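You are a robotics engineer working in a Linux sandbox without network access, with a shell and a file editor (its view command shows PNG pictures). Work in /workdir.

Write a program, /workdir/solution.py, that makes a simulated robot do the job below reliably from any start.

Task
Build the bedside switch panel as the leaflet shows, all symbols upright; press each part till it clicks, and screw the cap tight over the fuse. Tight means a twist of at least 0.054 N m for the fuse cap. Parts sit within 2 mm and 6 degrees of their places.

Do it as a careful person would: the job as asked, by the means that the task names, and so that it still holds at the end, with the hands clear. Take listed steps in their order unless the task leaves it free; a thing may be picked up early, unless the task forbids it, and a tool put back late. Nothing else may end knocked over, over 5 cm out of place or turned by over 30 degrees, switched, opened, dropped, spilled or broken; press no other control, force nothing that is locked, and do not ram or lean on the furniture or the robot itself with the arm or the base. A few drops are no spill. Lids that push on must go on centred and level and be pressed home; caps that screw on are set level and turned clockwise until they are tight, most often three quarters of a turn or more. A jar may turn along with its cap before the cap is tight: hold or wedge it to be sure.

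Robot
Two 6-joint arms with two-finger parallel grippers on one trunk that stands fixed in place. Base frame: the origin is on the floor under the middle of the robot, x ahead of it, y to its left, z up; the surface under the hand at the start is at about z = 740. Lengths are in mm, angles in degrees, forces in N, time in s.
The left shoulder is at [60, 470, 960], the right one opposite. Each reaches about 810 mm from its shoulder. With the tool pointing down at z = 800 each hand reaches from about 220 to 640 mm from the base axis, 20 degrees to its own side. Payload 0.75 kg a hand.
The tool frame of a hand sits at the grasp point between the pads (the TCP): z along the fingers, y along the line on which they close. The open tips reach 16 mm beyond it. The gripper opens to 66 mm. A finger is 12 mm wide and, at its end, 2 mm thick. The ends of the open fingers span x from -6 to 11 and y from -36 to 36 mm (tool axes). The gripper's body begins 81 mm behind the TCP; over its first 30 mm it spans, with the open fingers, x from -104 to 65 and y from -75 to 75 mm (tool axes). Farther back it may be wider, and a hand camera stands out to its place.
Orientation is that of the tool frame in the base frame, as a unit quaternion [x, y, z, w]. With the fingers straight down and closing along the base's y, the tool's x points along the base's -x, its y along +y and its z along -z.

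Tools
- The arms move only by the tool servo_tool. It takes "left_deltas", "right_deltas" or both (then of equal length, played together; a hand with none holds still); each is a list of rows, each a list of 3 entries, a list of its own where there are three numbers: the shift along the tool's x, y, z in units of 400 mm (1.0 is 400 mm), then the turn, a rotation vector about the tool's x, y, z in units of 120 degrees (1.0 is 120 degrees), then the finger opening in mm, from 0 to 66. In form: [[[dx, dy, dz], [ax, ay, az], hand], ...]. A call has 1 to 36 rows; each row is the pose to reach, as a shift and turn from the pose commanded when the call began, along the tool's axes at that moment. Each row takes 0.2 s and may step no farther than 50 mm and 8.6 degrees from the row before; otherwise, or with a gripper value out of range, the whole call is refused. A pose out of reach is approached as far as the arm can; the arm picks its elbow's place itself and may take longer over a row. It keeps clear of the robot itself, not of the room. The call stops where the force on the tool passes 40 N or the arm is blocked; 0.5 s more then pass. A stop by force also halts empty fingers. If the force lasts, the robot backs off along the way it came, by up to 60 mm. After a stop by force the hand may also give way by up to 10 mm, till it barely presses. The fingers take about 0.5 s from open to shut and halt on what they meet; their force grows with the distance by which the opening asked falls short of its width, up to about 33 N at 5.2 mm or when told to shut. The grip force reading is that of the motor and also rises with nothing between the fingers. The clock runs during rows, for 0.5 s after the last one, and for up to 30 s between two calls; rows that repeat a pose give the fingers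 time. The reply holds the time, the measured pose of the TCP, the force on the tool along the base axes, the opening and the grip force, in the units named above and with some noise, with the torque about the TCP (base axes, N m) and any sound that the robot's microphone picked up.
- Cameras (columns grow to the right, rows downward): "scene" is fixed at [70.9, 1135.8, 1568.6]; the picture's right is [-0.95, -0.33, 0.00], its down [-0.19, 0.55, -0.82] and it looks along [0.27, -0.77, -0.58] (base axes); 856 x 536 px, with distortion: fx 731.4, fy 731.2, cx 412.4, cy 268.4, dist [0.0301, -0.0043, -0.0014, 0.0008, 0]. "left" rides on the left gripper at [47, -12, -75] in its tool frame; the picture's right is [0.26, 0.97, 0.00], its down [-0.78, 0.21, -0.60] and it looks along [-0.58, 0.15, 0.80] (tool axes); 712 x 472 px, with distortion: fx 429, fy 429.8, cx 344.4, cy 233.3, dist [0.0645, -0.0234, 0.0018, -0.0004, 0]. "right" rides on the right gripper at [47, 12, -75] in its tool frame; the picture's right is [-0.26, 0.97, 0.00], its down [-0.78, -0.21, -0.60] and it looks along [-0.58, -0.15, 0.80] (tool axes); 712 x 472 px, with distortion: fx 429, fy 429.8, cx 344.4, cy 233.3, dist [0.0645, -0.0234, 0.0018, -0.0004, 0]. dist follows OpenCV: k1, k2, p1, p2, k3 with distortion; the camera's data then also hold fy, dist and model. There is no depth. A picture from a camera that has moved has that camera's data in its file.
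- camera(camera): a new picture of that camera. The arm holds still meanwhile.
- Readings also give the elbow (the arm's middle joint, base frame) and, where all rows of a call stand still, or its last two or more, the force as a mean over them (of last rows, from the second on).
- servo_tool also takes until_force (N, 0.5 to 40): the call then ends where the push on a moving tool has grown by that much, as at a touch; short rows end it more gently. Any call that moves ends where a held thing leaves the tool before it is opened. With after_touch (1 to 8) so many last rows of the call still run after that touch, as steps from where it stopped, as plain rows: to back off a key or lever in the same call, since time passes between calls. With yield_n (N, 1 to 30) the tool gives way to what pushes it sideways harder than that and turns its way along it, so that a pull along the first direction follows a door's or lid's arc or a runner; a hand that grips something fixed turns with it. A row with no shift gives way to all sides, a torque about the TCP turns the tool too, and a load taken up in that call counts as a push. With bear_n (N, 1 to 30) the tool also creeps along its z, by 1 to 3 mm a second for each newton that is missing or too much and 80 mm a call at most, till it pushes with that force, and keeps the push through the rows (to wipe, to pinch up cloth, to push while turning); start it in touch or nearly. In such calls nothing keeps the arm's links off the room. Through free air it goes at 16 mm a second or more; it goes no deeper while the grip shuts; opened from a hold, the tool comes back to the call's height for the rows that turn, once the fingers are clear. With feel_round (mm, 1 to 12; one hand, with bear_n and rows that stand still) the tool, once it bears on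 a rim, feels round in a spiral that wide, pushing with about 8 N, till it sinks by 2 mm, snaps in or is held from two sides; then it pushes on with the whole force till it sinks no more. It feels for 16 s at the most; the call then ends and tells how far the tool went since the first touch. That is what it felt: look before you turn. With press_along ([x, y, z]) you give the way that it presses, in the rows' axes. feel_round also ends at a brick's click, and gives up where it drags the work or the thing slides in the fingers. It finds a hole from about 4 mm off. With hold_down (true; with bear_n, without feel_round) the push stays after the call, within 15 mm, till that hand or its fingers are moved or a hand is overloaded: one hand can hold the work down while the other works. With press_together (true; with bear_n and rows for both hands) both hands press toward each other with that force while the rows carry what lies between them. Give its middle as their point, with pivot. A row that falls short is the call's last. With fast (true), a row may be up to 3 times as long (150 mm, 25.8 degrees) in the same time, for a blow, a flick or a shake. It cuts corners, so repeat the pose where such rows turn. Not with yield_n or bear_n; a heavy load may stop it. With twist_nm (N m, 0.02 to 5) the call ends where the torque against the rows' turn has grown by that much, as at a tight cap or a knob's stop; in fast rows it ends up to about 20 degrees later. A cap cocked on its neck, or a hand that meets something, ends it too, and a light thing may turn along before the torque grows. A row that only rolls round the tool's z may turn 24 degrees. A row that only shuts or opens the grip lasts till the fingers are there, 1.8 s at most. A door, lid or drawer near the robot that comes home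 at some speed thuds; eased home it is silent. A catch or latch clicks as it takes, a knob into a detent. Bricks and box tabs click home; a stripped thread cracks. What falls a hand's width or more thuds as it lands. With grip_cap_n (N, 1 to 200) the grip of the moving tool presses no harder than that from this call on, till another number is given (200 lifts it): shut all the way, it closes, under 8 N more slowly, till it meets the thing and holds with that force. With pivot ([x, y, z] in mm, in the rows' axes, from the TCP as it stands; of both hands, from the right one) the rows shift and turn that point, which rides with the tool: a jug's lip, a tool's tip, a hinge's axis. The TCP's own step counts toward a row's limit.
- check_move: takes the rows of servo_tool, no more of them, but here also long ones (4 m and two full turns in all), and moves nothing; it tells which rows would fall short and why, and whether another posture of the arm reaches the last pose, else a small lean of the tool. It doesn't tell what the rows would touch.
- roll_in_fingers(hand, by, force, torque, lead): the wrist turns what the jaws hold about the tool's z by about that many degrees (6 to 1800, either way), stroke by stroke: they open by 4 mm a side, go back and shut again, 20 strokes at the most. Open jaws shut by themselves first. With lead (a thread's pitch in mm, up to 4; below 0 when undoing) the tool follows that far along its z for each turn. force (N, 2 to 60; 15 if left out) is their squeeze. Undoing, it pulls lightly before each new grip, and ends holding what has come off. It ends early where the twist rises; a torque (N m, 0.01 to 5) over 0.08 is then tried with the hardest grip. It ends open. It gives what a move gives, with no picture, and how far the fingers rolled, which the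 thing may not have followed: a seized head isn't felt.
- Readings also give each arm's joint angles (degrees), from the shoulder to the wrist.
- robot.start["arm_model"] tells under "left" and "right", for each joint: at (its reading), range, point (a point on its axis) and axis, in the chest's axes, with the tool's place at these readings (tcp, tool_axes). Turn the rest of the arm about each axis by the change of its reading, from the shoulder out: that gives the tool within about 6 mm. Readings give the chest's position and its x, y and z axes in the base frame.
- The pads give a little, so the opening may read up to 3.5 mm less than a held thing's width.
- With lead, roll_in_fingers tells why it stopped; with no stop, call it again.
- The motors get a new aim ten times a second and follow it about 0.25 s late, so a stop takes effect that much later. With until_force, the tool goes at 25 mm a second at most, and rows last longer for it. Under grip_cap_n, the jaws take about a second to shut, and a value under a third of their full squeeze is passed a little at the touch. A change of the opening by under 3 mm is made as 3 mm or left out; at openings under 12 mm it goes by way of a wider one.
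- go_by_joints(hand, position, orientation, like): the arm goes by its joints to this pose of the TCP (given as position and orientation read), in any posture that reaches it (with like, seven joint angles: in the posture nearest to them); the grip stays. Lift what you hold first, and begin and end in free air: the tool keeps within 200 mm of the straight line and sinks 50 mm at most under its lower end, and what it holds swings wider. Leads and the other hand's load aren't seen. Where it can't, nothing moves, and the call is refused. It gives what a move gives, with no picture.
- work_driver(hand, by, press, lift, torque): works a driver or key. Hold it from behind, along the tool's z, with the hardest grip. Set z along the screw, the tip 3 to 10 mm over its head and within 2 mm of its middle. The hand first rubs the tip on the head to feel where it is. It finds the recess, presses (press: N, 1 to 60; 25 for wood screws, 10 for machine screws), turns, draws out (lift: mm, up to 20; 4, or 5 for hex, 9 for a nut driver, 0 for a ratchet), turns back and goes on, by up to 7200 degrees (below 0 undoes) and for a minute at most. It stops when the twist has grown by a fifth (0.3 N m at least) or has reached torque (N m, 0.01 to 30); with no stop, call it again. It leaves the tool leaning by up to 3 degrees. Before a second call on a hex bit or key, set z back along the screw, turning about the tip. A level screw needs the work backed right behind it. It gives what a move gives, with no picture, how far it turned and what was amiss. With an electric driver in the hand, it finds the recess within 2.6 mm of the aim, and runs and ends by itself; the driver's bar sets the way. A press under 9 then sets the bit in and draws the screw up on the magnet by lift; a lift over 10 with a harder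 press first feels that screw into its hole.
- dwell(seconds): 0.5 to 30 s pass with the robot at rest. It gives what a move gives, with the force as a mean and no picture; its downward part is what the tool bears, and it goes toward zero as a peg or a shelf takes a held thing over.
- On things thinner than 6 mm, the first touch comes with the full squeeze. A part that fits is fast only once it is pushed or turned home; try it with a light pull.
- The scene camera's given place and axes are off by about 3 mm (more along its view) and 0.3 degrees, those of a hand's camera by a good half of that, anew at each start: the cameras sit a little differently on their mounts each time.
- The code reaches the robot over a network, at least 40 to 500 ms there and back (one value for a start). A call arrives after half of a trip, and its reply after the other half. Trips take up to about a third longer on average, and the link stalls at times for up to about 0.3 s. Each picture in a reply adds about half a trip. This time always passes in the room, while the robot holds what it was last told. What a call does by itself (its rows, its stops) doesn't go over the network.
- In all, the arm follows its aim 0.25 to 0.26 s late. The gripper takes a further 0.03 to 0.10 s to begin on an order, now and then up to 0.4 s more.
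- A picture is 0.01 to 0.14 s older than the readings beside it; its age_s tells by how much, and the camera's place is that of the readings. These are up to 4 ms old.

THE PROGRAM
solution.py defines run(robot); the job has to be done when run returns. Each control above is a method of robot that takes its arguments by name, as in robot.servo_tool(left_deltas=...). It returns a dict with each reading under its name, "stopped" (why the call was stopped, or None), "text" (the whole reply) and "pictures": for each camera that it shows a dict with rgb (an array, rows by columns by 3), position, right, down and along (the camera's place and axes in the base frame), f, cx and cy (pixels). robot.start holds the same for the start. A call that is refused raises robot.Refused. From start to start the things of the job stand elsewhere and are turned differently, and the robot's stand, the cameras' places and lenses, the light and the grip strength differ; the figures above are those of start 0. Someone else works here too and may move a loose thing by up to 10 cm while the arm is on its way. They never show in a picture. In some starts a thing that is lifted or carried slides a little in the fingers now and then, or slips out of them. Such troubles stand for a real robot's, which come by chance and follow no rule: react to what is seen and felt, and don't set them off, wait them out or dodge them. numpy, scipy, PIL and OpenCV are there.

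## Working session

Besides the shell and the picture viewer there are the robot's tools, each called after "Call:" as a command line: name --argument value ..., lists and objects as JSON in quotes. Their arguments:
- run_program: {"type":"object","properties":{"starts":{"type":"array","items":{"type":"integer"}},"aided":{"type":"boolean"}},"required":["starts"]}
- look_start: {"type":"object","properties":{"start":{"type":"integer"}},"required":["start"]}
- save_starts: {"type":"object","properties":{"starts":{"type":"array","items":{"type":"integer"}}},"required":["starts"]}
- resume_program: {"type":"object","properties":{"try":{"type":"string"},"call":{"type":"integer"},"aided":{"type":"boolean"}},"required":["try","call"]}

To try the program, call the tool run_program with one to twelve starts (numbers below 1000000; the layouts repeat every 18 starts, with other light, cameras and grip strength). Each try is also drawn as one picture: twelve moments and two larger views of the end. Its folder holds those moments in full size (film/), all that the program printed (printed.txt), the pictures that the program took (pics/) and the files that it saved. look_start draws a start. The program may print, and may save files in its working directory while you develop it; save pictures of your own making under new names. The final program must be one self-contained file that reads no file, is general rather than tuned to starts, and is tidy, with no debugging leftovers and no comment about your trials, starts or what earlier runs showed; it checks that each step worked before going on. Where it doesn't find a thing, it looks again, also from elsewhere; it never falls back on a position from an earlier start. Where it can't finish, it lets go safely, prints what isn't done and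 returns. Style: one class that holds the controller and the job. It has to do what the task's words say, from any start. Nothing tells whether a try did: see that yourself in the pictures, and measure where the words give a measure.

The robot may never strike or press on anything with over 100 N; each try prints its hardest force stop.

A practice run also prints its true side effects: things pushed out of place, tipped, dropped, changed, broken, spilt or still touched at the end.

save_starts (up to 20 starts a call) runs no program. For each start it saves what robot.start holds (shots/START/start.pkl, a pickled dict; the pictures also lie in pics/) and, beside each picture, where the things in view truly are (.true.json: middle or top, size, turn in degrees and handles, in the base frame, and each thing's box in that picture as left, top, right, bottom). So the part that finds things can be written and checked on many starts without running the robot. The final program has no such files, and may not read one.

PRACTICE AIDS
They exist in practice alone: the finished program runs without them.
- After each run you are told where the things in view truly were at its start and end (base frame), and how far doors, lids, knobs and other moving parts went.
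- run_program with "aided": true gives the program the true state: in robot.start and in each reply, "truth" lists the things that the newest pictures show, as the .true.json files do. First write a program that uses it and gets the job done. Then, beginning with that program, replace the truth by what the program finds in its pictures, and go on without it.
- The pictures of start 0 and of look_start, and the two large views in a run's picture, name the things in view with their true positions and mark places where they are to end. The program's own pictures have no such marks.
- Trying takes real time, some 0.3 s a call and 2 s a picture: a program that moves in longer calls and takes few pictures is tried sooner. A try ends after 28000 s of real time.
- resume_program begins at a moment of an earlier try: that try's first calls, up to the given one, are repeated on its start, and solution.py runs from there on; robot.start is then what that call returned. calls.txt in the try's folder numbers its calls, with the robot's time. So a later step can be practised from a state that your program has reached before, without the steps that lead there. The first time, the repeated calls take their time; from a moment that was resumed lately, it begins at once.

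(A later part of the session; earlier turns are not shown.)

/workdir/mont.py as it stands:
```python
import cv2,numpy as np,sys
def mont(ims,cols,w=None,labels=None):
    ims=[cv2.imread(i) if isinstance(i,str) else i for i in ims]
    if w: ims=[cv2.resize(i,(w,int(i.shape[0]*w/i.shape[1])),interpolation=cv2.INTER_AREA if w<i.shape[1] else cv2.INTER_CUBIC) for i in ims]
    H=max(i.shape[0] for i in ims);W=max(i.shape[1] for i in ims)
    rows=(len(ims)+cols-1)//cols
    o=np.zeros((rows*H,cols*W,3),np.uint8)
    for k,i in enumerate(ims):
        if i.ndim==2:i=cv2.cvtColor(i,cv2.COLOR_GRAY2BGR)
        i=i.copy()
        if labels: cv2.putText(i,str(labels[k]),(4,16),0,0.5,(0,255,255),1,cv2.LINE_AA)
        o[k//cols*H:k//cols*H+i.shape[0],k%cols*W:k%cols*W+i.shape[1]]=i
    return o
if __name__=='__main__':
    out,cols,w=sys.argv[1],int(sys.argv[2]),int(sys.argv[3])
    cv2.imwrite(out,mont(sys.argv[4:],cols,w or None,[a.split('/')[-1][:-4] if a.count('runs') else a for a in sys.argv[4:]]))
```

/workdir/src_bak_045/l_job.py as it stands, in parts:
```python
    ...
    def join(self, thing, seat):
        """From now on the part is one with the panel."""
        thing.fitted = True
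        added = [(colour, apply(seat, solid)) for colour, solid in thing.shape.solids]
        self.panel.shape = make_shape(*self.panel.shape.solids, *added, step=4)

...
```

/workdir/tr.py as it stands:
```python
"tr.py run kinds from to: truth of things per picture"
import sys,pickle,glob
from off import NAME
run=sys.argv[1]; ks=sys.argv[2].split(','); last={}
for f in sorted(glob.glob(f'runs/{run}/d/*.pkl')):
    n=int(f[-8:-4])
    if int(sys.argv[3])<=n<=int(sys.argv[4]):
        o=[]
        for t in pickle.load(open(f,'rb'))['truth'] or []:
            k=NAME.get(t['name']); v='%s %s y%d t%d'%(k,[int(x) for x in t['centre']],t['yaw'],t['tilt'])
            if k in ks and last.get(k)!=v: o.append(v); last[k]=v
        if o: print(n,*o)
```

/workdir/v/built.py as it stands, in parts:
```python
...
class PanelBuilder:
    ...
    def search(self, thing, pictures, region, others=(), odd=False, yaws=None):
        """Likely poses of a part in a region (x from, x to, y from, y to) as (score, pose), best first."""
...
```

```bash
cd /workdir && cat lg.sh; cat devwrap.py; W=170 ./lg.sh 055_start12 160 235
```

```text
#!/bin/bash
# lg.sh run [from] [to] [pattern]
awk -F'[# ]' -v a=${2:-0} -v b=${3:-99999} '!/^#/ || ($2>=a && $2<=b)' runs/$1/log.txt | grep -v "  find" | grep -E "${4:-.}" | cut -c1-${W:-150}
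"development wrapper: logging, truth comparison, checkpoints"
import sys,os,pickle,time,copy,traceback
sys.path.insert(0,'/workdir')
np.set_printoptions(suppress=True,linewidth=220,formatter={'float':'{:.1f}'.format})
NAME={'switch panel base':'base','grid frame':'frame','cover plate':'cover','fuse block':'block','light switch':'light','lamp switch':'lamp','cooling switch':'cooling','privacy switch':'privacy','housekeeping switch':'housekeeping','charger module':'charger','socket module':'socket','fuse holder':'holder','fan regulator':'regulator','regulator knob':'knob','fuse cap':'cap','fuse':'fuse'}
class Stop(Exception): pass
class Spy:
    def __init__(s,robot): s.r=robot; s.start=robot.start; s.n=0; s.truth=None; s.wait=0; s.Refused=robot.Refused
    def __getattr__(s,name):
        def call(**k):
            s.n+=1; t=time.time(); r=getattr(s.r,name)(**k); s.wait+=time.time()-t
            if name=='camera': s.truth=r.get('truth'); s.shot=r['pictures'][k['camera']]
            if r.get('stopped'): LOG('   STOPPED',r['stopped'][:150])
            for l in r['text'].split('\n'):
                if l.startswith('heard') or 'out of reach' in l: LOG('   ',l[:160])
            return r
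        return call
FLOG=open('log.txt','w')
def LOG(*a): print('#%d'%SPY.n,*a,file=FLOG,flush=True)
def tp(p): return '%s y%.1f t%.1f'%(p[:3,3]-[0,0,740],heading(p) if abs(p[2,2])>.5 else np.degrees(np.arctan2(-p[1,2],-p[0,2])),np.degrees(np.arccos(np.clip(p[2,2],-1,1)))) if p is not None else None
def small(t): return Record(**{k:v for k,v in vars(t).items() if k!='shape'})
class Dev(PanelBuilder):
    def save(s,tag):
        if getattr(s,'saved',None)==SPY.n and tag!='end': return
        s.saved=SPY.n
        pickle.dump({k:v for k,v in vars(s).items() if k not in('robot',)},open('ck_%d.pkl'%SPY.n,'wb')); LOG('====',tag,'real %.0f sim %.0f'%(time.time()-T0,s.reply['time_s']))
    def snap(s,hand):
        p=super().snap(hand); p.n=SPY.n; sh=SPY.shot
        os.makedirs('d',exist_ok=True); cv2.imwrite('d/%04d.png'%SPY.n,sh['rgb'][...,::-1])
        pickle.dump(dict(hand=hand,shot={k:v for k,v in sh.items() if k!='rgb'},arms=copy.deepcopy({h:Record(**{k:(v if k!='held' else v and [t is v for t in s.things].index(True)) for k,v in vars(a).items()}) for h,a in s.arms.items()}),things=[small(t) for t in s.things],truth=SPY.truth),open('d/%04d.pkl'%SPY.n,'wb'))
        return p
    def tr(s,t):
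        if not SPY.truth or t.pose is None: return ''
        l=[x for x in SPY.truth if x['name'] in NAME]
        if not l: return ''
        x=min(l,key=lambda x:norm(x['centre']-centre(t))+10*(NAME[x['name']]!=t.kind)); return '| true %s d=%s y%d t%d z%s'%(NAME[x['name']],centre(t)-x['centre'],x['yaw'],x['tilt'],x['foot_top_z'][0])
    def fit_near(s,*a,**k):
        f=super().fit_near(*a,**k); s.fits=getattr(s,'fits',[])+[f]; return f
    def plan_drag(s):
        p=super().plan_drag(); LOG('  drag',p.hand,p.grip[:3,3],'->',tp(p.spot[-1])); return p
    def fit(s,*a,**k):
        s.lastfit=f=super().fit(*a,**k); return f
    def calibrate_by(s,pictures,things,rough=False):
        r=super().calibrate_by(pictures,things,rough); LOG('calibrate',len(r[0]),'share %.2f'%r[1],[tp(t.pose) for t in things]); return r
    def find(s,t,pictures,region,odd=False):
        r=super().find(t,pictures,region,odd); LOG('  find',t.kind,r,tp(t.pose)); return r
    def observe(s,t,pictures):
        b=t.pose; s.fits=[]; r=super().observe(t,pictures); s.lastfit=max(s.fits,key=lambda f:f.share) if s.fits else s.lastfit; LOG('  observe',t.kind,r,'%.2f/%d'%(s.lastfit.share,s.lastfit.count),tp(t.pose),'known' if t.known else '','moved %.1f %.1f'%apart(b,t.pose) if t.pose is not None else '',s.tr(t)); return r
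    def plan(s,t,aside=False):
        t0=time.time(); p=super().plan(t,aside); LOG('  plan',t.kind,p.hand,'lean %.0f'%np.degrees(np.arccos(np.clip(-(t.pose@p.grip)[2,2],-1,1))),'q',s.angles(p.hand,t.pose@p.grip).round(),'->',tp(p.spot),'%.1fs'%(time.time()-t0)); return p
    def choose_berth(s):
        b=super().choose_berth(); LOG('berth',tp(b)); return b
    def check_hold(s,hand):
        a=s.arms[hand]; g=a.grip; p=super().check_hold(hand); LOG('  hold',a.held.kind,'w',a.width,'%.2f/%d'%(s.lastfit.share,s.lastfit.count),to_vector(inv(g)@a.grip),s.tr(a.held)); return p
    def see_panel(s,picture,part):
        b=s.panel.pose
        try: return super().see_panel(picture,part)
        finally: LOG('  aim','%.2f/%d'%(s.lastfit.share,s.lastfit.count),'panel moved',to_vector(inv(b)@s.lastfit.pose))
    def wiggle(s,hand,pose,down,across):
        r=super().wiggle(hand,pose,down,across); LOG('    wiggle',across,'miss',s.miss(hand,pose),'F',s.arms[hand].force); return r
    def press_on(s,hand,point,*a):
        r=super().press_on(hand,point,*a); LOG('   press_on',point,'gap %.1f'%r,s.snaps,s.pops); return r
    def turn_cap(s,hand,*a):
        s.save('turn cap'); s.tw=[]; r=super().turn_cap(hand,*a); LOG('   turned',r,' '.join('%d'%round(100*x) for x in s.tw)); s.tw=None; return r
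    def take_cap_anew(s,hand,way):
        w=s.arms[hand].width; tw,s.tw=getattr(s,'tw',None),None; r=super().take_cap_anew(hand,way); s.tw=tw
        LOG('   regrip w %.1f -> %.1f q6 %.0f'%(w,s.arms[hand].width,s.arms[hand].q[5]),s.tr(s.part('cap'))); return r
    def follow(s,hand,*a,**k):
        r=super().follow(hand,*a,**k)
        if getattr(s,'tw',None) is not None: s.tw.append(s.arms[hand].twist)
        return r
    def check_fuse(s,hand):
        try: super().check_fuse(hand)
        finally: LOG('  check fuse',s.tr(s.part('fuse')))
    def insert(s,t,hand):
        s.save('insert '+t.kind); return super().insert(t,hand)
    def retire(s):
        if all(t.fitted for t in s.parts):
            s.views('right',centre(s.panel),260,[(0,-10)]); LOG('FINAL',verdict(SPY.truth))
        super().retire()
    def slide(s,hand,pose,*a,**k):
        r=super().slide(hand,pose,*a,**k); arm=s.arms[hand]
        if k.get('step',25)<=4: LOG('    slide push',norm(k.get('push',0)),'miss',((s.tool(hand)-pose)@[0,0,TIP,1])[:3],'F',arm.force,'w',arm.width)
        return r
    def attempt(s,what,step,*a,**k):
        s.save(what)
        if what==STOP_AT: raise Stop()
        return super().attempt(what,step,*a,**k)
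    def take(s,t,choose):
        s.save('take '+t.kind); return super().take(t,choose)
    def report(s,what,setback):
        LOG('!! SETBACK',traceback.format_exc().split('\n')[-2]); s.nset=getattr(s,'nset',0)+1; print(what,setback)
        if isinstance(setback,Stop): raise setback
        if not isinstance(setback,Setback): LOG(traceback.format_exc()[-900:])
        if s.nset>MAX_SETBACKS: raise Stop()
def verdict(truth):
    if not truth: return ''
    b=[x for x in truth if x['name']=='switch panel base']
    if not b: return 'no base'
    P=shift(*b[0]['centre'][:2],TABLE)@turn('z',b[0]['yaw']); out=[]
    for k,seat in LEAFLET:
        c=apply(P@seat,SHAPES[k].middle)[0]; l=[x for x in truth if NAME.get(x['name'])==k]
        if not l: out.append(k+' unseen'); continue
        x=min(l,key=lambda x:norm(x['centre']-c)); d=x['centre']-c; dy=wrap(x['yaw']-b[0]['yaw'])
        if norm(d[:2])>2.5 or abs(d[2])>1.3 or x['tilt']>3 or (k not in ROUND+('cover',) and abs(dy)>4): out.append('%s %s %d'%(k,d,dy))
    return out
def refresh(J):
    seats={id(t):s for t,(k,s) in zip(J.parts,LEAFLET)}
    for t in J.things[1:]: t.shape=SHAPES[t.kind]; t.seat=seats.get(id(t))
def run(robot):
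    global SPY,T0
    SPY=Spy(robot); T0=time.time()
    if RESUME:
        J=Dev.__new__(Dev); vars(J).update(pickle.load(open('/workdir/runs/'+RESUME,'rb'))); J.robot=SPY; SPY.n=int(RESUME.split('_')[-1][:-4]); J.brim=getattr(J,'brim',250); [vars(a).setdefault('barred',[]) for a in J.arms.values()]; J.pops=getattr(J,'pops',0); J.snaps=getattr(J,'snaps',sum(p.fitted and p.kind not in('fuse','cap') for p in J.parts)); J.blocked=getattr(J,'blocked',None); J.setbacks=J.nset=0; [setattr(a,'errors',np.insert(a.errors,10,[0,0])) for a in J.arms.values() if len(a.errors)==16]; refresh(J); J.carve([])
    else: J=Dev(SPY)
    try:
        if SCRIPT: SCRIPT(J)
        else: J.run()
    except Stop: print('stopped')
    except Exception: LOG('CRASH',traceback.format_exc()[-1500:]); print('CRASH')
    finally:
        import resource; J.save('end'); LOG('cpu %.0f rss %d'%(time.process_time(),resource.getrusage(0).ru_maxrss/1000)); J.save('end')
#166   observe base True 0.90/478 [407.6 -58.8 0.0] y-98.9 t0.0  moved 3.7 0.0 | true base d=[4.1 3.3 0.0] y-99 t0 z740.0
#183 calibrate 6 share 1.00 ['[407.5 -58.4 0.0] y-98.9 t0.0']
#183 ==== frame real 542 sim 343
#183   plan frame left lean 24 q [23.0 57.0 59.0 29.0 57.0 -80.0] -> None 0.0s
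#185   observe frame True 0.88/390 [567.0 148.8 0.0] y-89.7 t0.0  moved 0.1 0.1 | true frame d=[3.0 4.8 0.5] y-90 t0 z740.0
#193 !! SETBACK <run_path>.Setback: the fingers missed it
#193 ==== take frame real 556 sim 361
#193   plan frame left lean 24 q [23.0 57.0 59.0 29.0 57.0 -80.0] -> None 0.0s
#195   observe frame True 0.87/423 [580.5 139.0 0.0] y-89.5 t0.0  moved 16.7 0.2 | true frame d=[3.5 4.0 0.5] y-90 t0 z740.0
#195   plan frame left lean 24 q [24.0 61.0 51.0 28.0 61.0 -77.0] -> None 0.0s
#203 !! SETBACK <run_path>.Setback: the fingers missed it
#203 ==== take frame real 568 sim 374
#203   plan frame left lean 24 q [24.0 61.0 51.0 28.0 61.0 -77.0] -> None 0.3s
#205   observe frame True 0.89/410 [591.7 131.0 0.0] y-88.7 t0.0  moved 13.8 0.8 | true frame d=[2.7 5.0 0.5] y-89 t0 z740.0
#205   plan frame left lean 12 q [29.0 51.0 68.0 15.0 56.0 -67.0] -> None 0.4s
#207   observe frame True 0.85/377 [592.0 131.7 0.0] y-88.7 t0.0  moved 0.8 0.0 | true frame d=[3.0 5.7 0.5] y-89 t0 z740.0
#213 ==== insert frame real 578 sim 384
#215   hold frame w 17.8 0.74/161 [0.5 0.0 0.5 0.1 0.1 0.3] | true frame d=[4.0 3.2 0.5] y-100 t0 z805.0
#215   aim 0.30/21 panel moved [0.0 1.7 -0.7 0.0 0.0 -0.2]
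#216     slide push 0.0 miss [0.4 2.2 -1.6] F [-1.1 2.4 1.6] w 17.8
#217     slide push 0.0 miss [0.0 0.9 -1.5] F [5.9 -8.5 -3.3] w 17.8
#218     slide push 0.0 miss [1.3 -0.8 -0.3] F [7.7 -11.2 -4.2] w 17.8
#219     slide push 0.0 miss [1.3 -1.6 3.4] F [0.1 0.5 5.1] w 17.8
#220     wiggle 4 miss [-0.2 1.7 -3.9] F [-1.9 3.3 8.3]
#225     slide push 2.0 miss [0.7 -0.8 3.9] F [1.5 0.3 9.9] w 0.0
#226     slide push 2.0 miss [0.7 -0.8 3.9] F [-0.1 0.9 10.4] w 0.0
#227     slide push 7.0 miss [1.0 -1.0 3.8] F [1.6 -1.2 17.0] w 0.0
#228     slide push 12.0 miss [1.0 -1.1 3.7] F [-4.0 4.2 18.5] w 0.0
#229     slide push 17.0 miss [1.0 -1.1 3.7] F [-4.3 4.6 24.7] w 0.0
#230     slide push 22.0 miss [1.2 -1.1 3.5] F [2.1 -1.2 33.1] w 0.0
#231     slide push 27.0 miss [1.2 -1.1 3.5] F [1.8 -1.5 38.5] w 0.0
#232    STOPPED stopped in row 1 (left hand): the force on the tool passed its limit at 42 N (the readings are from after the stop); the commanded pose is now the mea
#232     slide push 32.0 miss [1.6 -1.6 4.4] F [3.2 -4.6 0.1] w 0.0
#233    press_on [0.0 0.0 57.9] gap 4.4 0 0
```

```bash
cd /workdir && W=170 ./lg.sh 055_start9 560 615; ls runs/055_start9 | head -50
```

```text
#560     slide push 2.0 miss [0.9 0.4 3.1] F [0.0 -1.5 10.0] w 43.8
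#561     slide push 7.0 miss [0.9 0.5 3.0] F [-4.5 -6.3 13.1] w 43.8
#562     heard: snap
#562     slide push 12.0 miss [0.9 0.4 2.1] F [-0.4 -2.6 20.1] w 43.8
#565 ==== cover real 1104 sim 992
#565   plan cover right lean 12 q [26.0 55.0 61.0 8.0 64.0 -82.0] -> None 3.6s
#567   observe cover True 0.88/277 [611.3 -167.9 0.0] y104.4 t0.0  moved 0.4 0.1 | true cover d=[2.3 6.1 -0.2] y-76 t0 z740.0
#571 ==== insert cover real 1116 sim 1007
#573   hold cover w 19.1 0.87/106 [-1.6 -0.7 1.4 0.1 0.2 -0.1] | true cover d=[0.4 3.5 0.3] y-90 t0 z817.0
#573   aim 0.62/196 panel moved [0.1 0.0 1.0 0.0 -0.1 0.4]
#574     slide push 0.0 miss [-0.5 -2.6 -1.6] F [-4.2 -8.6 0.2] w 19.1
#575     slide push 0.0 miss [1.1 -0.2 -0.3] F [2.6 5.9 -5.0] w 19.1
#576     slide push 0.0 miss [0.4 0.1 -0.3] F [4.8 9.5 -3.6] w 19.1
#577     slide push 0.0 miss [-0.6 0.6 1.4] F [-2.6 -3.6 1.0] w 19.1
#578     slide push 0.0 miss [0.3 -0.1 1.1] F [-1.1 -1.7 1.0] w 19.1
#579     slide push 0.0 miss [0.4 -0.1 0.9] F [-2.1 -3.7 1.3] w 19.1
#580     slide push 0.0 miss [0.0 1.1 1.8] F [-1.0 -1.9 2.4] w 19.1
#586     slide push 2.0 miss [1.5 1.1 7.4] F [-2.0 -2.3 14.3] w 0.0
#587     wiggle 4 miss [1.3 1.2 2.3] F [-2.1 -4.5 9.5]
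#588     wiggle 6 miss [-3.1 1.9 2.2] F [-2.9 -6.0 -0.9]
#589     wiggle 8 miss [-0.6 4.1 2.4] F [-2.4 -2.9 7.2]
#590    press_on [0.0 0.0 63.2] gap 7.4 11 0
#590 !! SETBACK <run_path>.Setback: it does not go down
calls.txt
ck_0.pkl
ck_104.pkl
ck_1052.pkl
ck_1054.pkl
ck_117.pkl
ck_131.pkl
ck_141.pkl
ck_169.pkl
ck_184.pkl
ck_218.pkl
ck_224.pkl
ck_236.pkl
ck_243.pkl
ck_269.pkl
ck_281.pkl
ck_292.pkl
ck_298.pkl
ck_315.pkl
ck_326.pkl
ck_331.pkl
ck_347.pkl
ck_354.pkl
ck_379.pkl
ck_385.pkl
ck_401.pkl
ck_407.pkl
ck_423.pkl
ck_435.pkl
ck_447.pkl
ck_454.pkl
ck_472.pkl
ck_484.pkl
ck_489.pkl
ck_507.pkl
ck_513.pkl
ck_529.pkl
ck_542.pkl
ck_549.pkl
ck_565.pkl
ck_571.pkl
ck_67.pkl
ck_80.pkl
ck_91.pkl
d
film
film.png
log.txt
pics
printed.txt
```

```bash
cd /workdir && W=200 ./lg.sh 055_start9 590 680 | head -30; ls runs/055_start9/d | awk -F. '$1>=565 && $1<=610' | tr '\n' ' '; cat show.py; python3 tr.py 055_start9 base,cover 565 610; python3 show.py 055_start9 573r $(ls runs/055_start9/d | grep png | awk -F. '$1>590{print $1+0}' | head -3 | sed 's/$/r/')
```

```text
#590    press_on [0.0 0.0 63.2] gap 7.4 11 0
#590 !! SETBACK <run_path>.Setback: it does not go down
#672 !! SETBACK <run_path>.Setback: it is nowhere to be seen
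0567.pkl 0567.png 0573.pkl 0573.png 0593.pkl 0593.png 0595.pkl 0595.png 0597.pkl 0597.png 0599.pkl 0599.png 0601.pkl 0601.png 0603.pkl 0603.png 0605.pkl 0605.png 0607.pkl 0607.png 0609.pkl 0609.png "show.py run n1 n2 ...: pictures with believed outlines -> v/m.png"
from off import *
run=sys.argv[1]; fs=[]
for n in sys.argv[2:]:
    raw=n.endswith('r'); n=int(n.rstrip('r'))
    J,p=loadpic(run,n)
    for a_h,a in J.arms.items():
        if a.held is not None: a.held.pose=J.tool(a_h)@inv(a.grip)
    for t in J.parts:
        if t.fitted: t.pose=J.panel.pose@t.seat
    im=draw(J,p,[] if raw else [t for t in J.things if t.pose is not None]); fs.append('v/%d.png'%n); cv2.imwrite(fs[-1],im)
import subprocess; subprocess.run(['python3','mont.py','v/m.png',str(min(len(fs),3 if len(fs)!=4 else 2)),'712' if len(fs) in(1,2,4) else '600']+fs)
567 base [368, 16, 766] y-90 t0 cover [609, -174, 745] y-76 t0
573 cover [366, 15, 823] y-90 t0
593 base [369, 16, 766] y-90 t0 cover [369, 20, 805] y-90 t4
```

View /workdir/v/m.png

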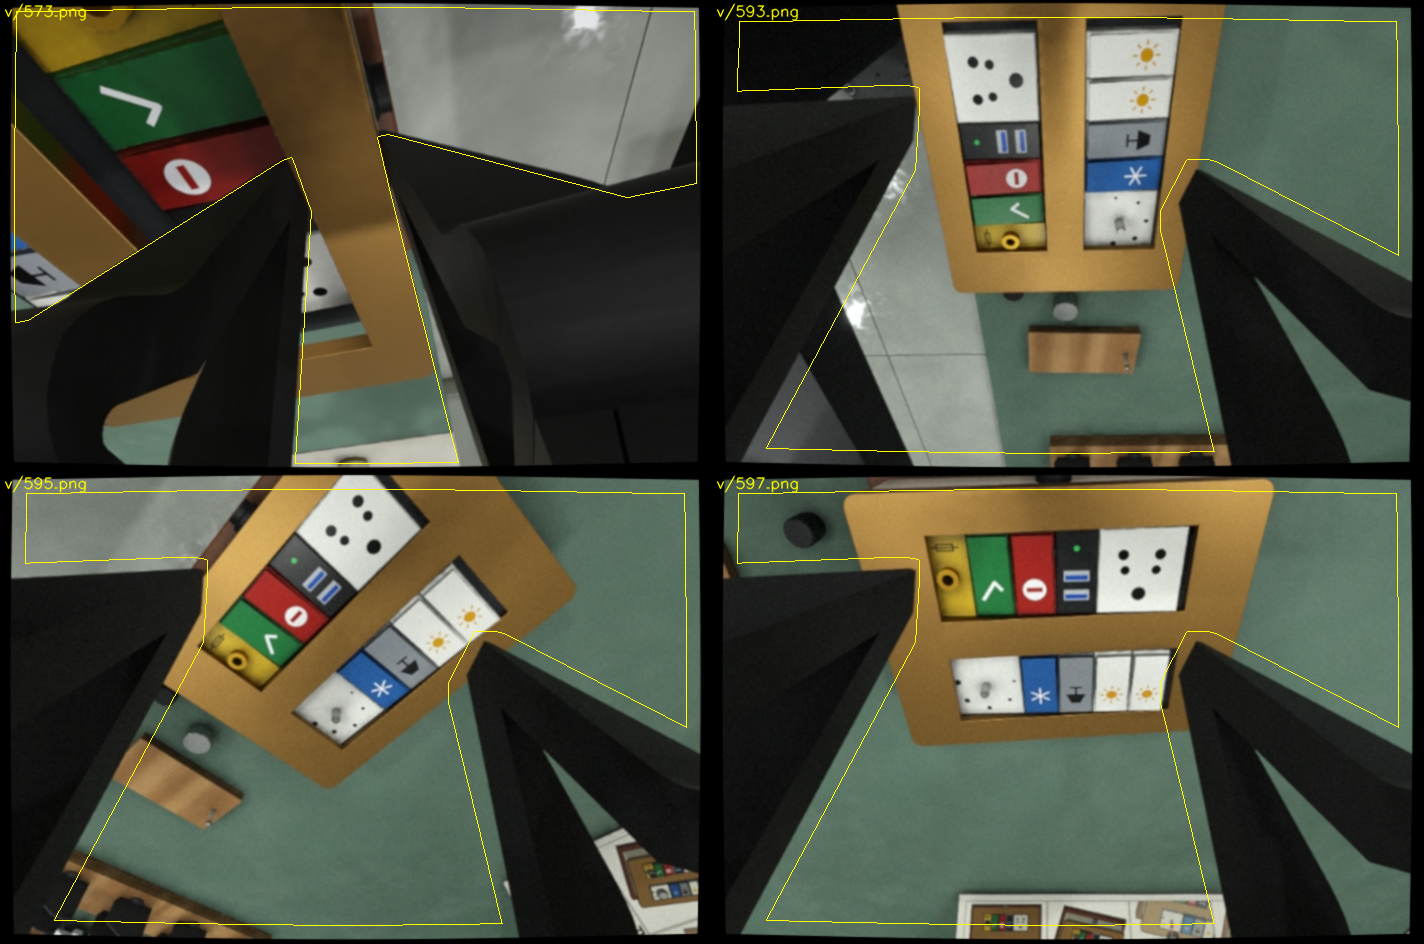

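```bash
cd /workdir && sed -n '184,213p' runs/055_start12/calls.txt | cut -c1-260; grep -c "fingers missed" runs/0[45]*/log.txt | grep -v ":0"; grep -B2 "fingers missed" runs/05[45]*/log.txt | grep -E "observe|missed" | cut -c1-200
```

```text
184 350.2 s servo_tool
185 350.2 s camera
186 351.4 s servo_tool
187 352.2 s servo_tool
188 353.8 s servo_tool
189 354.8 s servo_tool
190 355.7 s servo_tool
191 357.1 s servo_tool
192 359.5 s servo_tool
193 360.9 s servo_tool
194 361.9 s servo_tool
195 361.9 s camera
196 364.5 s servo_tool
197 365.2 s servo_tool
198 366.9 s servo_tool
199 367.9 s servo_tool
200 368.9 s servo_tool
201 370.4 s servo_tool
202 372.2 s servo_tool
203 373.6 s servo_tool
204 374.9 s servo_tool
205 374.9 s camera
206 377.6 s servo_tool
207 377.6 s camera
208 378.8 s servo_tool
209 379.5 s servo_tool
210 381.1 s servo_tool
211 381.9 s servo_tool
212 382.6 s servo_tool
213 384.0 s servo_tool
runs/045_start8/log.txt:1
runs/046_start14/log.txt:6
runs/046_start4/log.txt:1
runs/046_start6/log.txt:1
runs/046_start7/log.txt:1
runs/055_start12/log.txt:2
runs/055_start9/log.txt:1
runs/055_start12/log.txt-#185   observe frame True 0.88/390 [567.0 148.8 0.0] y-89.7 t0.0  moved 0.1 0.1 | true frame d=[3.0 4.8 0.5] y-90 t0 z740.0
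runs/055_start12/log.txt:#193 !! SETBACK <run_path>.Setback: the fingers missed it
runs/055_start12/log.txt-#195   observe frame True 0.87/423 [580.5 139.0 0.0] y-89.5 t0.0  moved 16.7 0.2 | true frame d=[3.5 4.0 0.5] y-90 t0 z740.0
runs/055_start12/log.txt:#203 !! SETBACK <run_path>.Setback: the fingers missed it
runs/055_start9/log.txt-#134   observe cap True 0.64/78 [528.9 -28.5 0.0] y-1.6 t0.0 known moved 0.4 6.3 | true cap d=[0.9 6.5 0.5] y-179 t0 z740.0
runs/055_start9/log.txt:#141 !! SETBACK <run_path>.Setback: the fingers missed it
```

```bash
cd /workdir && cat off.py mk.py sm.py | cut -c1-220; python3 show.py 055_start12 185 195 205 207
```

```text
"offline helpers"
import sys,pickle,time,glob,json
import numpy as np
W='/workdir/'
def build(extra=''):
    fs=sorted(glob.glob(W+'src/*.py')); out=''
    for f in fs:
        t=open(f).read()
        if t.startswith('    #') and 'class PanelBuilder' not in out: out+='\nclass PanelBuilder:\n'
        out+=t
    return out
exec(compile(build(),'built','exec'))
open(W+'v/built.py','w').write(build())
np.set_printoptions(suppress=True,linewidth=200,precision=2)
from mont import mont
NAME={'switch panel base':'base','grid frame':'frame','cover plate':'cover','fuse block':'block','light switch':'light','lamp switch':'lamp','cooling switch':'cooling','privacy switch':'privacy','housekeeping switch':'ho
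def pose_of(t):
    k=NAME[t['name']]; c=SHAPES[k].corners
    R=turn('z',t['yaw'])@turn('y',-t['tilt'])
    return shift(*t['centre'])@R@shift(z=-t['size'][2]/2) if t['tilt']>10 else shift(*t['centre'][:2],t['foot_top_z'][0])@R
def true_things(i):
    import truth as T
    ts=T.truth(i%18)
    for f in glob.glob(W+'runs/011_start%d/log.pkl'%(i%18)):
        for e in pickle.load(open(f,'rb')):
            for t in e['truth']:
                if not any(o['name']==t['name'] and norm(np.subtract(o['centre'],t['centre']))<15 for o in ts): ts.append(t)
    return [Record(kind=NAME[t['name']],pose=pose_of(t),t=t) for t in ts if t['name'] in NAME]
def draw(J,p,things,cam=None,s=1):
    cam=J.camera(p) if cam is None else cam
    im=cv2.resize(np.clip(p.rgb[...,::-1],0,255).astype(np.uint8),None,fx=s,fy=s,interpolation=cv2.INTER_CUBIC).copy()
    for t in things:
        i=J.seen_edges(p,cam,t,t.pose,[])
        for u in project(p,cam,apply(t.pose,t.shape.points[i])): cv2.circle(im,tuple(np.round(((u+.5)*s-.5)*16).astype(int)),10,(255,0,255),-1,cv2.LINE_AA,4)
    c,_=cv2.findContours(cv2.resize(p.mask,None,fx=s,fy=s).astype(np.uint8),cv2.RETR_LIST,cv2.CHAIN_APPROX_SIMPLE); cv2.drawContours(im,c,-1,(0,255,255))
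    return im
def survey(i,run='011'):
    start=pickle.load(open(W+f'shots/{i}/start.pkl','rb')); J=PanelBuilder(Record(start=start)); ps=[]
    for e in pickle.load(open(W+f'runs/{run}_start{i}/log.pkl','rb')):
        J.note(e['r']); ps.append(J.develop(e['h'],dict(e['pic'],rgb=cv2.imread(W+f'runs/{run}_start{i}/'+e['file'])[...,::-1])))
    return J,ps,start
COL={'mat':(60,110,60),'dark':(90,40,90),'black':(40,40,40),'slate':(200,140,110),'grey':(170,170,170),'steel':(200,200,120),'white':(255,255,255),'gold':(0,140,200),'wood':(130,180,230),'brown':(30,60,130),'red':(0,0,25
def classes(p):
    L=np.array([likeness(p.tone,c) for c in COL]); k=L.argmax(0); m=L.max(0)[...,None]
    return np.uint8((np.array(list(COL.values()))[k]*m+(1-m)*[255,0,255])*p.mask[...,None])

def loadck(path):
    J=PanelBuilder.__new__(PanelBuilder); vars(J).update(pickle.load(open(W+'runs/'+path,'rb'))); pad(J); return J
def pad(J):
    for a in J.arms.values():
        if len(a.errors)==16: a.errors=np.insert(a.errors,10,[0,0])
def loadpic(run,n,J=None,own=True):
    """picture n of a run; with own, J's arms/things are set as at that time"""
    e=pickle.load(open(W+f'runs/{run}/d/{n:04d}.pkl','rb'))
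    if J is None: J=PanelBuilder.__new__(PanelBuilder); own=True
    if own:
        J.things=[Record(shape=SHAPES[t.kind],**vars(t)) for t in e['things']]; J.panel,J.block,*J.parts=J.things
        J.arms=e['arms']; pad(J)
        for a in J.arms.values(): a.held=J.things[a.held] if isinstance(a.held,int) and not isinstance(a.held,bool) else None
    else: J.arms[e['hand']].width=e['arms'][e['hand']].width
    p=J.develop(e['hand'],dict(e['shot'],rgb=cv2.imread(W+f'runs/{run}/d/{n:04d}.png')[...,::-1])); p.n=n; p.truth=e['truth']
    return J,p
def picnums(run): return sorted(int(f[-8:-4]) for f in glob.glob(W+f'runs/{run}/d/*.png'))
def rebuild(J):
    """panel shape with the fitted parts"""
    for t in J.parts:
        if t.fitted: J.join(t,t.seat)
    for h,a in J.arms.items():
        if a.held is not None: a.held.pose=J.tool(h)@inv(a.grip)
def drawfit(J,p,t,pose,others=(),s=2,im=None,col=(255,0,255)):
    cam=J.camera(p)
    if im is None: im=cv2.resize(np.clip(p.rgb[...,::-1],0,255).astype(np.uint8),None,fx=s,fy=s,interpolation=cv2.INTER_CUBIC).copy()
    i=J.seen_edges(p,cam,t,pose,others)
    for u in project(p,cam,apply(pose,t.shape.points[i])): cv2.circle(im,tuple(np.round(((u+.5)*s-.5)*16).astype(int)),20,col,-1,cv2.LINE_AA,4)
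    return im
def mapim(J,without=None):
    T=J.terrain(without); h=T.heights; im=cv2.applyColorMap(np.uint8(np.clip(h*3,0,255)),cv2.COLORMAP_JET); im[h==0]=(60,60,60); im[(h==0)&J.mat]=(60,110,60)
    im=im[:270,60:-60][::-1,::-1]; return cv2.resize(im,None,fx=2,fy=2,interpolation=cv2.INTER_NEAREST)
"mk.py final | mk.py dev [stop=..] [resume=..] [script=file] [max=n]"
import sys,glob
src=''.join(open(f).read() for f in sorted(glob.glob('/workdir/src/*.py')))
if sys.argv[1]=='dev':
    o=dict(a.split('=') for a in sys.argv[2:])
    src+='\n'+open('/workdir/devwrap.py').read()+'\nSTOP_AT=%r; RESUME=%r; MAX_SETBACKS=%s; SCRIPT=None\n'%(o.get('stop'),o.get('resume'),o.get('max',6))+(open(o['script']).read() if 'script' in o else '')
compile(src,'solution.py','exec'); open('/workdir/solution.py','w').write(src); print(len(src.split('\n')),'lines')
"sm.py run...: one-line story of each run"
import sys,re,glob
for pat in sys.argv[1:]:
  for d in sorted(glob.glob('/workdir/runs/'+pat+'*')):
    out=[]; last=None; L=open(d+'/log.txt').read().split('\n'); takes=0; F=0
    for i,l in enumerate(L):
        m=re.match(r'#(\d+) +(.*)',l)
        if not m: continue
        n,t=m.groups()
        if t.startswith('==== take'): out.append('+')
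        elif t.startswith('===='): out.append(' %s@%s'%(t.split()[1][:5],n))
        elif t.startswith('heard'):
            f=re.search(r'F \[\S+ \S+ (\S+)\] w (\S+)',L[i+1]); out.append('(%s%s)'%(t[7:].replace('snap',''),'%.0f%s'%(float(f[1]),'p'*(float(f[2])<1)) if f else ''))
        elif t.startswith('STOPPED'): out.append('[STOP@%s]'%n)
        elif t.startswith('!!'): out.append('[!%s@%s]'%(t.split('Setback:')[-1].strip()[:28],n))
        elif t.startswith('CRASH'): out.append('[CRASH@%s]'%n)
        elif t.startswith('observe') and ' False ' in t: out.append('[gone %s@%s]'%(t.split()[1][:5],n))
        elif t.startswith('drag'): pass
    print(d.split('/')[-1]+':',''.join(out),re.findall(r'real \d+ sim \d+',L[-2])[:1])
```

View /workdir/v/m.png

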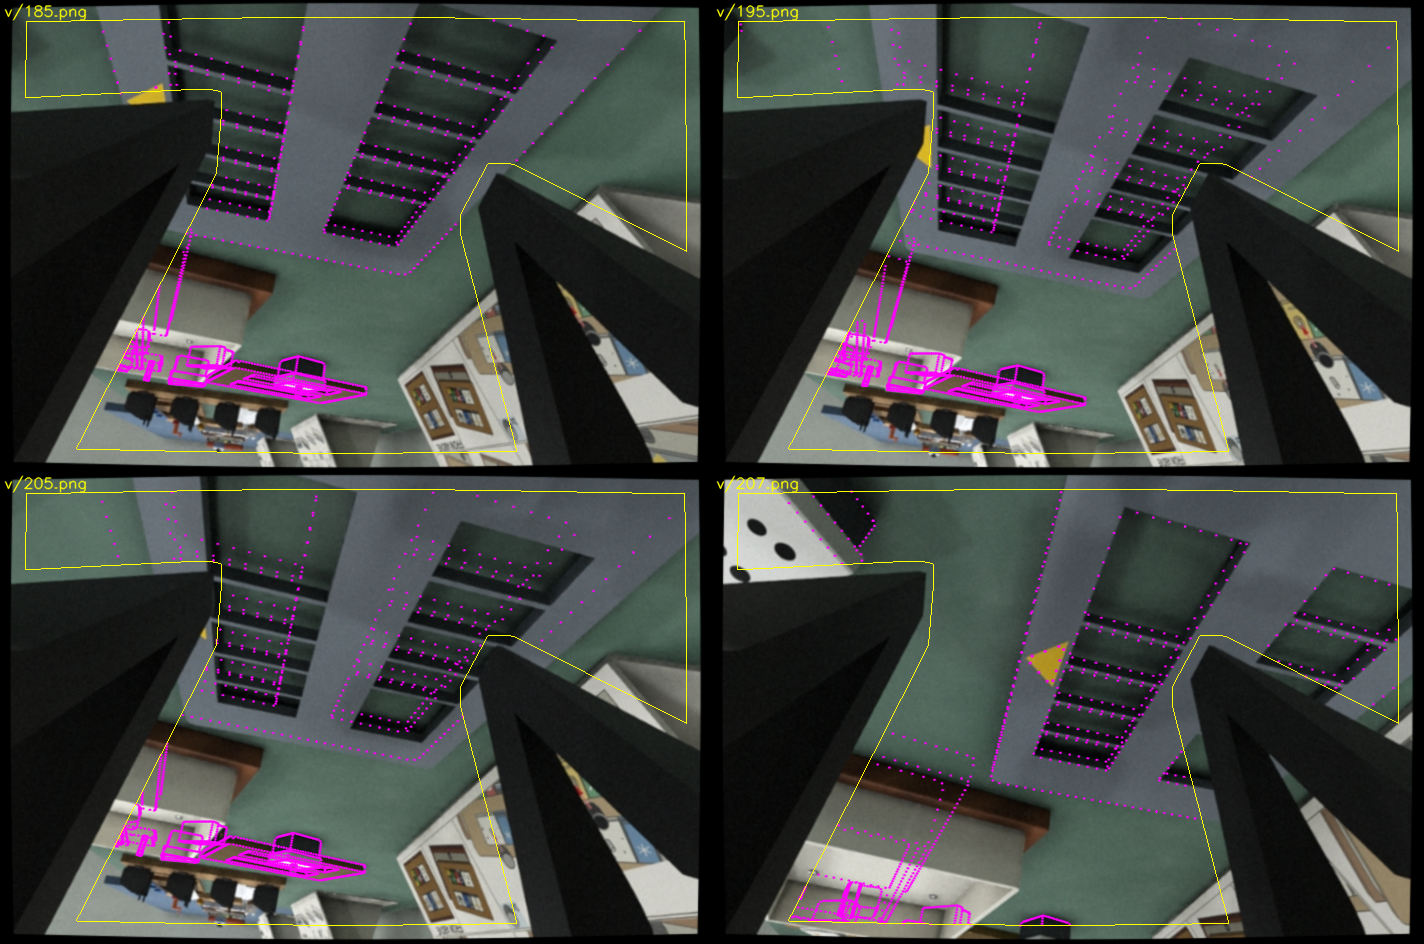

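```bash
cd /workdir && python3 - <<'E'
import re,glob,collections
st=collections.defaultdict(list)
for f in sorted(glob.glob('runs/04[5-9]*/log.txt')+glob.glob('runs/05*/log.txt')):
    k=None; first=False
    for l in open(f):
        m=re.match(r'#\d+ ==== insert (\w+)',l)
        if m: k=m[1]; first=True
        m=re.match(r'#\d+ +aim (\S+)/(\d+)',l)
        if m and first: st[k].append((float(m[1]),int(m[2]))); first=False
for k,v in st.items(): print(k,' '.join('%d/%d'%(100*a,b) for a,b in sorted(v,key=lambda x:x[1])[:14]),'| min share',sorted(a for a,b in v)[:4])
E
grep -B4 "slipped out" runs/0[345]*/log.txt | grep -E "slipped|====|plan" | cut -c6-170 | tail -40
```

```text
frame 0/0 74/17 30/21 83/28 69/29 68/30 53/30 71/31 52/34 72/34 61/35 78/39 68/44 76/51 | min share [0.0, 0.3, 0.52, 0.53]
light 79/75 76/80 81/86 16/131 64/137 41/137 39/139 40/139 42/143 77/226 73/244 46/268 69/270 52/273 | min share [0.16, 0.39, 0.4, 0.41]
lamp 68/177 78/212 74/222 74/239 79/243 73/279 78/290 76/388 75/441 76/445 75/458 80/462 84/466 | min share [0.68, 0.73, 0.74, 0.74]
cooling 69/165 78/169 75/174 78/189 81/208 77/217 69/246 79/268 75/393 76/422 74/422 82/424 72/460 | min share [0.69, 0.69, 0.72, 0.74]
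regulator 82/71 84/230 85/239 73/264 73/265 84/270 78/281 72/290 77/336 78/345 79/355 80/399 81/404 | min share [0.72, 0.73, 0.73, 0.77]
socket 62/175 79/217 73/230 67/251 70/290 73/292 70/410 79/428 77/433 78/435 74/436 83/447 84/492 | min share [0.62, 0.67, 0.7, 0.7]
charger 75/322 78/342 79/343 78/346 80/349 69/359 69/375 69/403 69/416 70/421 77/426 75/430 85/468 | min share [0.69, 0.69, 0.69, 0.69]
privacy 63/256 66/292 64/298 68/299 65/302 66/312 77/323 69/331 73/341 64/380 68/382 77/437 73/536 | min share [0.63, 0.64, 0.64, 0.65]
housekeeping 70/139 66/239 63/245 84/265 79/272 72/299 73/299 66/300 67/308 80/321 77/357 77/375 70/383 | min share [0.63, 0.66, 0.66, 0.67]
holder 74/139 69/155 52/156 69/179 70/182 71/182 66/187 69/187 74/192 79/203 73/237 82/260 83/383 | min share [0.52, 0.66, 0.69, 0.69]
cover 62/86 71/167 74/194 62/196 63/232 67/237 69/241 79/245 73/254 71/267 68/277 65/289 | min share [0.62, 0.62, 0.63, 0.65]
fuse 74/256 79/286 77/288 72/294 81/312 82/318 78/384 78/397 81/478 82/492 83/538 | min share [0.72, 0.74, 0.77, 0.78]
cap 80/275 72/276 73/300 71/310 79/315 78/321 75/331 78/352 78/357 82/358 78/366 | min share [0.71, 0.72, 0.73, 0.75]
knob 88/187 74/207 79/229 84/253 83/307 76/314 78/317 80/354 81/372 83/471 | min share [0.74, 0.76, 0.78, 0.79]
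035_start0/log.txt:    raise Setback('it slipped out of the fingers')
035_start0/log.txt:<run_path>.Setback: it slipped out of the fingers
037_start0/log.txt:    raise Setback('it slipped out of the fingers')
037_start0/log.txt:<run_path>.Setback: it slipped out of the fingers
045_start0/log.txt-#88   plan regulator right lean 0 q [50.0 40.0 85.0 -1.0 53.0 38.0] -> [340.0 -140.0 0.0] y0.0 t0.0 0.4s
045_start0/log.txt:#95 !! SETBACK <run_path>.Setback: it slipped out of the fingers
055_start1/log.txt-#584   plan cover right lean 24 q [35.0 48.0 78.0 25.0 41.0 103.0] -> None 2.6s
055_start1/log.txt-#590 ==== insert cover real 1152 sim 1085
055_start1/log.txt:#591 !! SETBACK <run_path>.Setback: it slipped out of the fingers
```

```bash
cd /workdir && grep -E "observe \w+ False|panel is not" runs/04[5-9]*/log.txt runs/05*/log.txt | awk -F: '{c[$1]++; if(c[$1]<=3) print}' | cut -c6-175 | head -50
```

```text
045_start0/log.txt:#97   observe regulator False 0.43/83 [355.9 -127.2 35.4] y-63.6 t0.5 known moved 0.0 0.0 | true regulator d=[-13.3 12.9 35.4] y-102 t0 z740.0
045_start10/log.txt:#74   observe light False 0.07/184 [363.2 145.8 9.5] y154.1 t86.0  moved 0.0 0.0 | true light d=[1.8 -53.8 -0.3] y154 t86 z739.0
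045_start8/log.txt:#84   observe housekeeping False 0.04/125 [403.3 138.4 9.5] y-157.4 t86.0  moved 0.0 0.0 | true lamp d=[32.3 72.1 -0.3] y-5 t86 z739.0
045_start8/log.txt:#163   observe charger False 0.59/115 [324.0 -76.8 9.5] y135.9 t86.0  moved 0.0 0.0 | true charger d=[6.0 4.5 -0.5] y135 t86 z739.0
045_start8/log.txt:#175   observe charger False 0.56/115 [324.1 -77.4 9.5] y136.4 t86.0  moved 0.0 0.0 | true charger d=[6.3 4.0 -0.5] y135 t86 z739.0
046_start14/log.txt:#62   observe light False 0.22/165 [270.1 175.1 -0.0] y-179.4 t0.0  moved 0.0 0.0 | true holder d=[-69.9 43.1 6.3] y-75 t86 z739.0
046_start4/log.txt:#940   observe knob False 0.70/91 [370.4 -70.8 68.6] y176.1 t0.0 known moved 0.0 0.0 | true knob d=[-4.6 1.2 0.1] y-166 t0 z809.0
046_start6/log.txt:#575   observe knob False 0.41/91 [491.5 -340.5 10.0] y160.0 t0.0  moved 0.0 0.0 | true knob d=[-0.5 7.5 6.5] y-22 t83 z735.0
046_start6/log.txt:#585   observe knob False 0.42/160 [496.9 -340.5 10.0] y-10.1 t0.0  moved 0.0 0.0 | true knob d=[4.9 7.5 6.5] y-22 t83 z735.0
046_start6/log.txt:#627   observe knob False 0.43/186 [493.9 -340.2 10.0] y8.1 t0.0  moved 0.0 0.0 | true knob d=[1.9 7.8 6.5] y-22 t83 z735.0
054_start1/log.txt:#72   observe light False 0.19/108 [354.9 146.5 9.5] y3.5 t86.0  moved 0.0 0.0 | true light d=[-57.4 -3.6 -0.3] y4 t86 z739.0
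054_start1/log.txt:#254   observe knob False 0.23/185 [280.4 -230.6 11.7] y1.1 t90.0  moved 0.0 0.0 | true charger d=[-104.1 29.2 0.7] y-30 t86 z739.0
054_start1/log.txt:#258   observe knob False 0.27/186 [280.1 -354.7 11.7] y-0.2 t90.0  moved 0.0 0.0 | true charger d=[-104.4 -94.7 0.7] y-30 t86 z739.0
055_start12/log.txt:#341 !! SETBACK <run_path>.Setback: the panel is not as it was
055_start12/log.txt:#367 !! SETBACK <run_path>.Setback: the panel is not as it was
055_start12/log.txt:#394 !! SETBACK <run_path>.Setback: the panel is not as it was
055_start9/log.txt:#143   observe cap False 0.18/78 [528.9 -28.5 0.0] y5.7 t0.0 known moved 0.0 0.0 | true cap d=[51.9 -35.5 0.5] y-177 t0 z740.0
```

```bash
cd /workdir && python3 - <<'E'
import re,glob
for kind in ('cover','frame'):
  print(kind)
  for f in sorted(glob.glob('runs/04[5-9]*/log.txt')+glob.glob('runs/05*/log.txt')):
    on=False; out=[]
    for l in open(f):
        if '====' in l: on='insert '+kind in l
        if not on: continue
        m=re.search(r'slide push 2.0 miss \[\S+ \S+ (\S+)\].* w (\S+)',l)
        if m: out.append(('p' if float(m[2])<1 else 'h')+m[1])
        m=re.search(r'wiggle (\d+) miss \[\S+ \S+ (\S+)\]',l)
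        if m: out.append('w'+m[2])
        m=re.search(r'gap (\S+)',l)
        if m: out.append('gap'+m[1])
        if 'heard' in l: out.append(l.split()[-1])
    if out: print(' ',f.split('/')[1],' '.join(out[:16]))
E
python3 tr.py 055_start12 base 160 190; python3 tr.py 055_start1 base,cover 586 625
```

```text
cover
  045_start0 p1.1 p1.2 snap gap-0.6
  045_start10 w-0.1 p3.8 p3.8 snap gap2.7
  045_start3 p0.4 p0.3 snap gap-0.9
  045_start8 p-0.3 p-0.4 snap gap-1.7
  046_start4 p10.3 w5.3 w5.4 w-3.5 p1.6 snap gap0.3
  046_start7 p1.3 p1.3 snap gap0.1
  054_start2 p1.6 p1.6 snap gap1.1
  054_start5 p1.5 p1.6 snap gap0.1
  055_start1 p2.3 p2.2 snap gap1.1
  055_start11 p0.7 p0.7 snap gap-0.9
  055_start9 p7.4 w2.3 w2.2 w2.4 gap7.4
frame
  045_start0 h1.7 snap
  045_start10 h2.6 snap
  045_start3 w3.1 w3.0 w3.3 w3.4 w0.8 p1.2 p1.1 snap gap0.4
  045_start8 h0.8 snap
  046_start4 h1.7 snap
  046_start6 h1.2 snap
  046_start7 p1.4 p1.6 snap gap0.4
  054_start1 h1.1 p1.0 p1.0 snap gap-0.3
  054_start2 h2.3 snap
  054_start5 w0.6 h1.6 p1.8 p2.1 snap gap0.6
  055_start1 h1.3 snap
  055_start11 h1.3 p0.1 p0.2 snap gap-1.6
  055_start12 w-3.9 p3.9 p3.9 gap4.4 p3.8 p3.9 gap4.3 p5.0 p5.1 gap5.4 p1.4 p1.4 gap1.4 p2.8 p2.9 gap2.8
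  055_start9 h1.4 snap
164 base [403, -62, 766] y-99 t0
185 base [457, -103, 766] y-101 t0
587 base [377, 141, 766] y-91 t0 cover [558, -68, 745] y-90 t0
593 cover [535, -82, 745] y-89 t0
611 cover [372, 141, 824] y-91 t1
```

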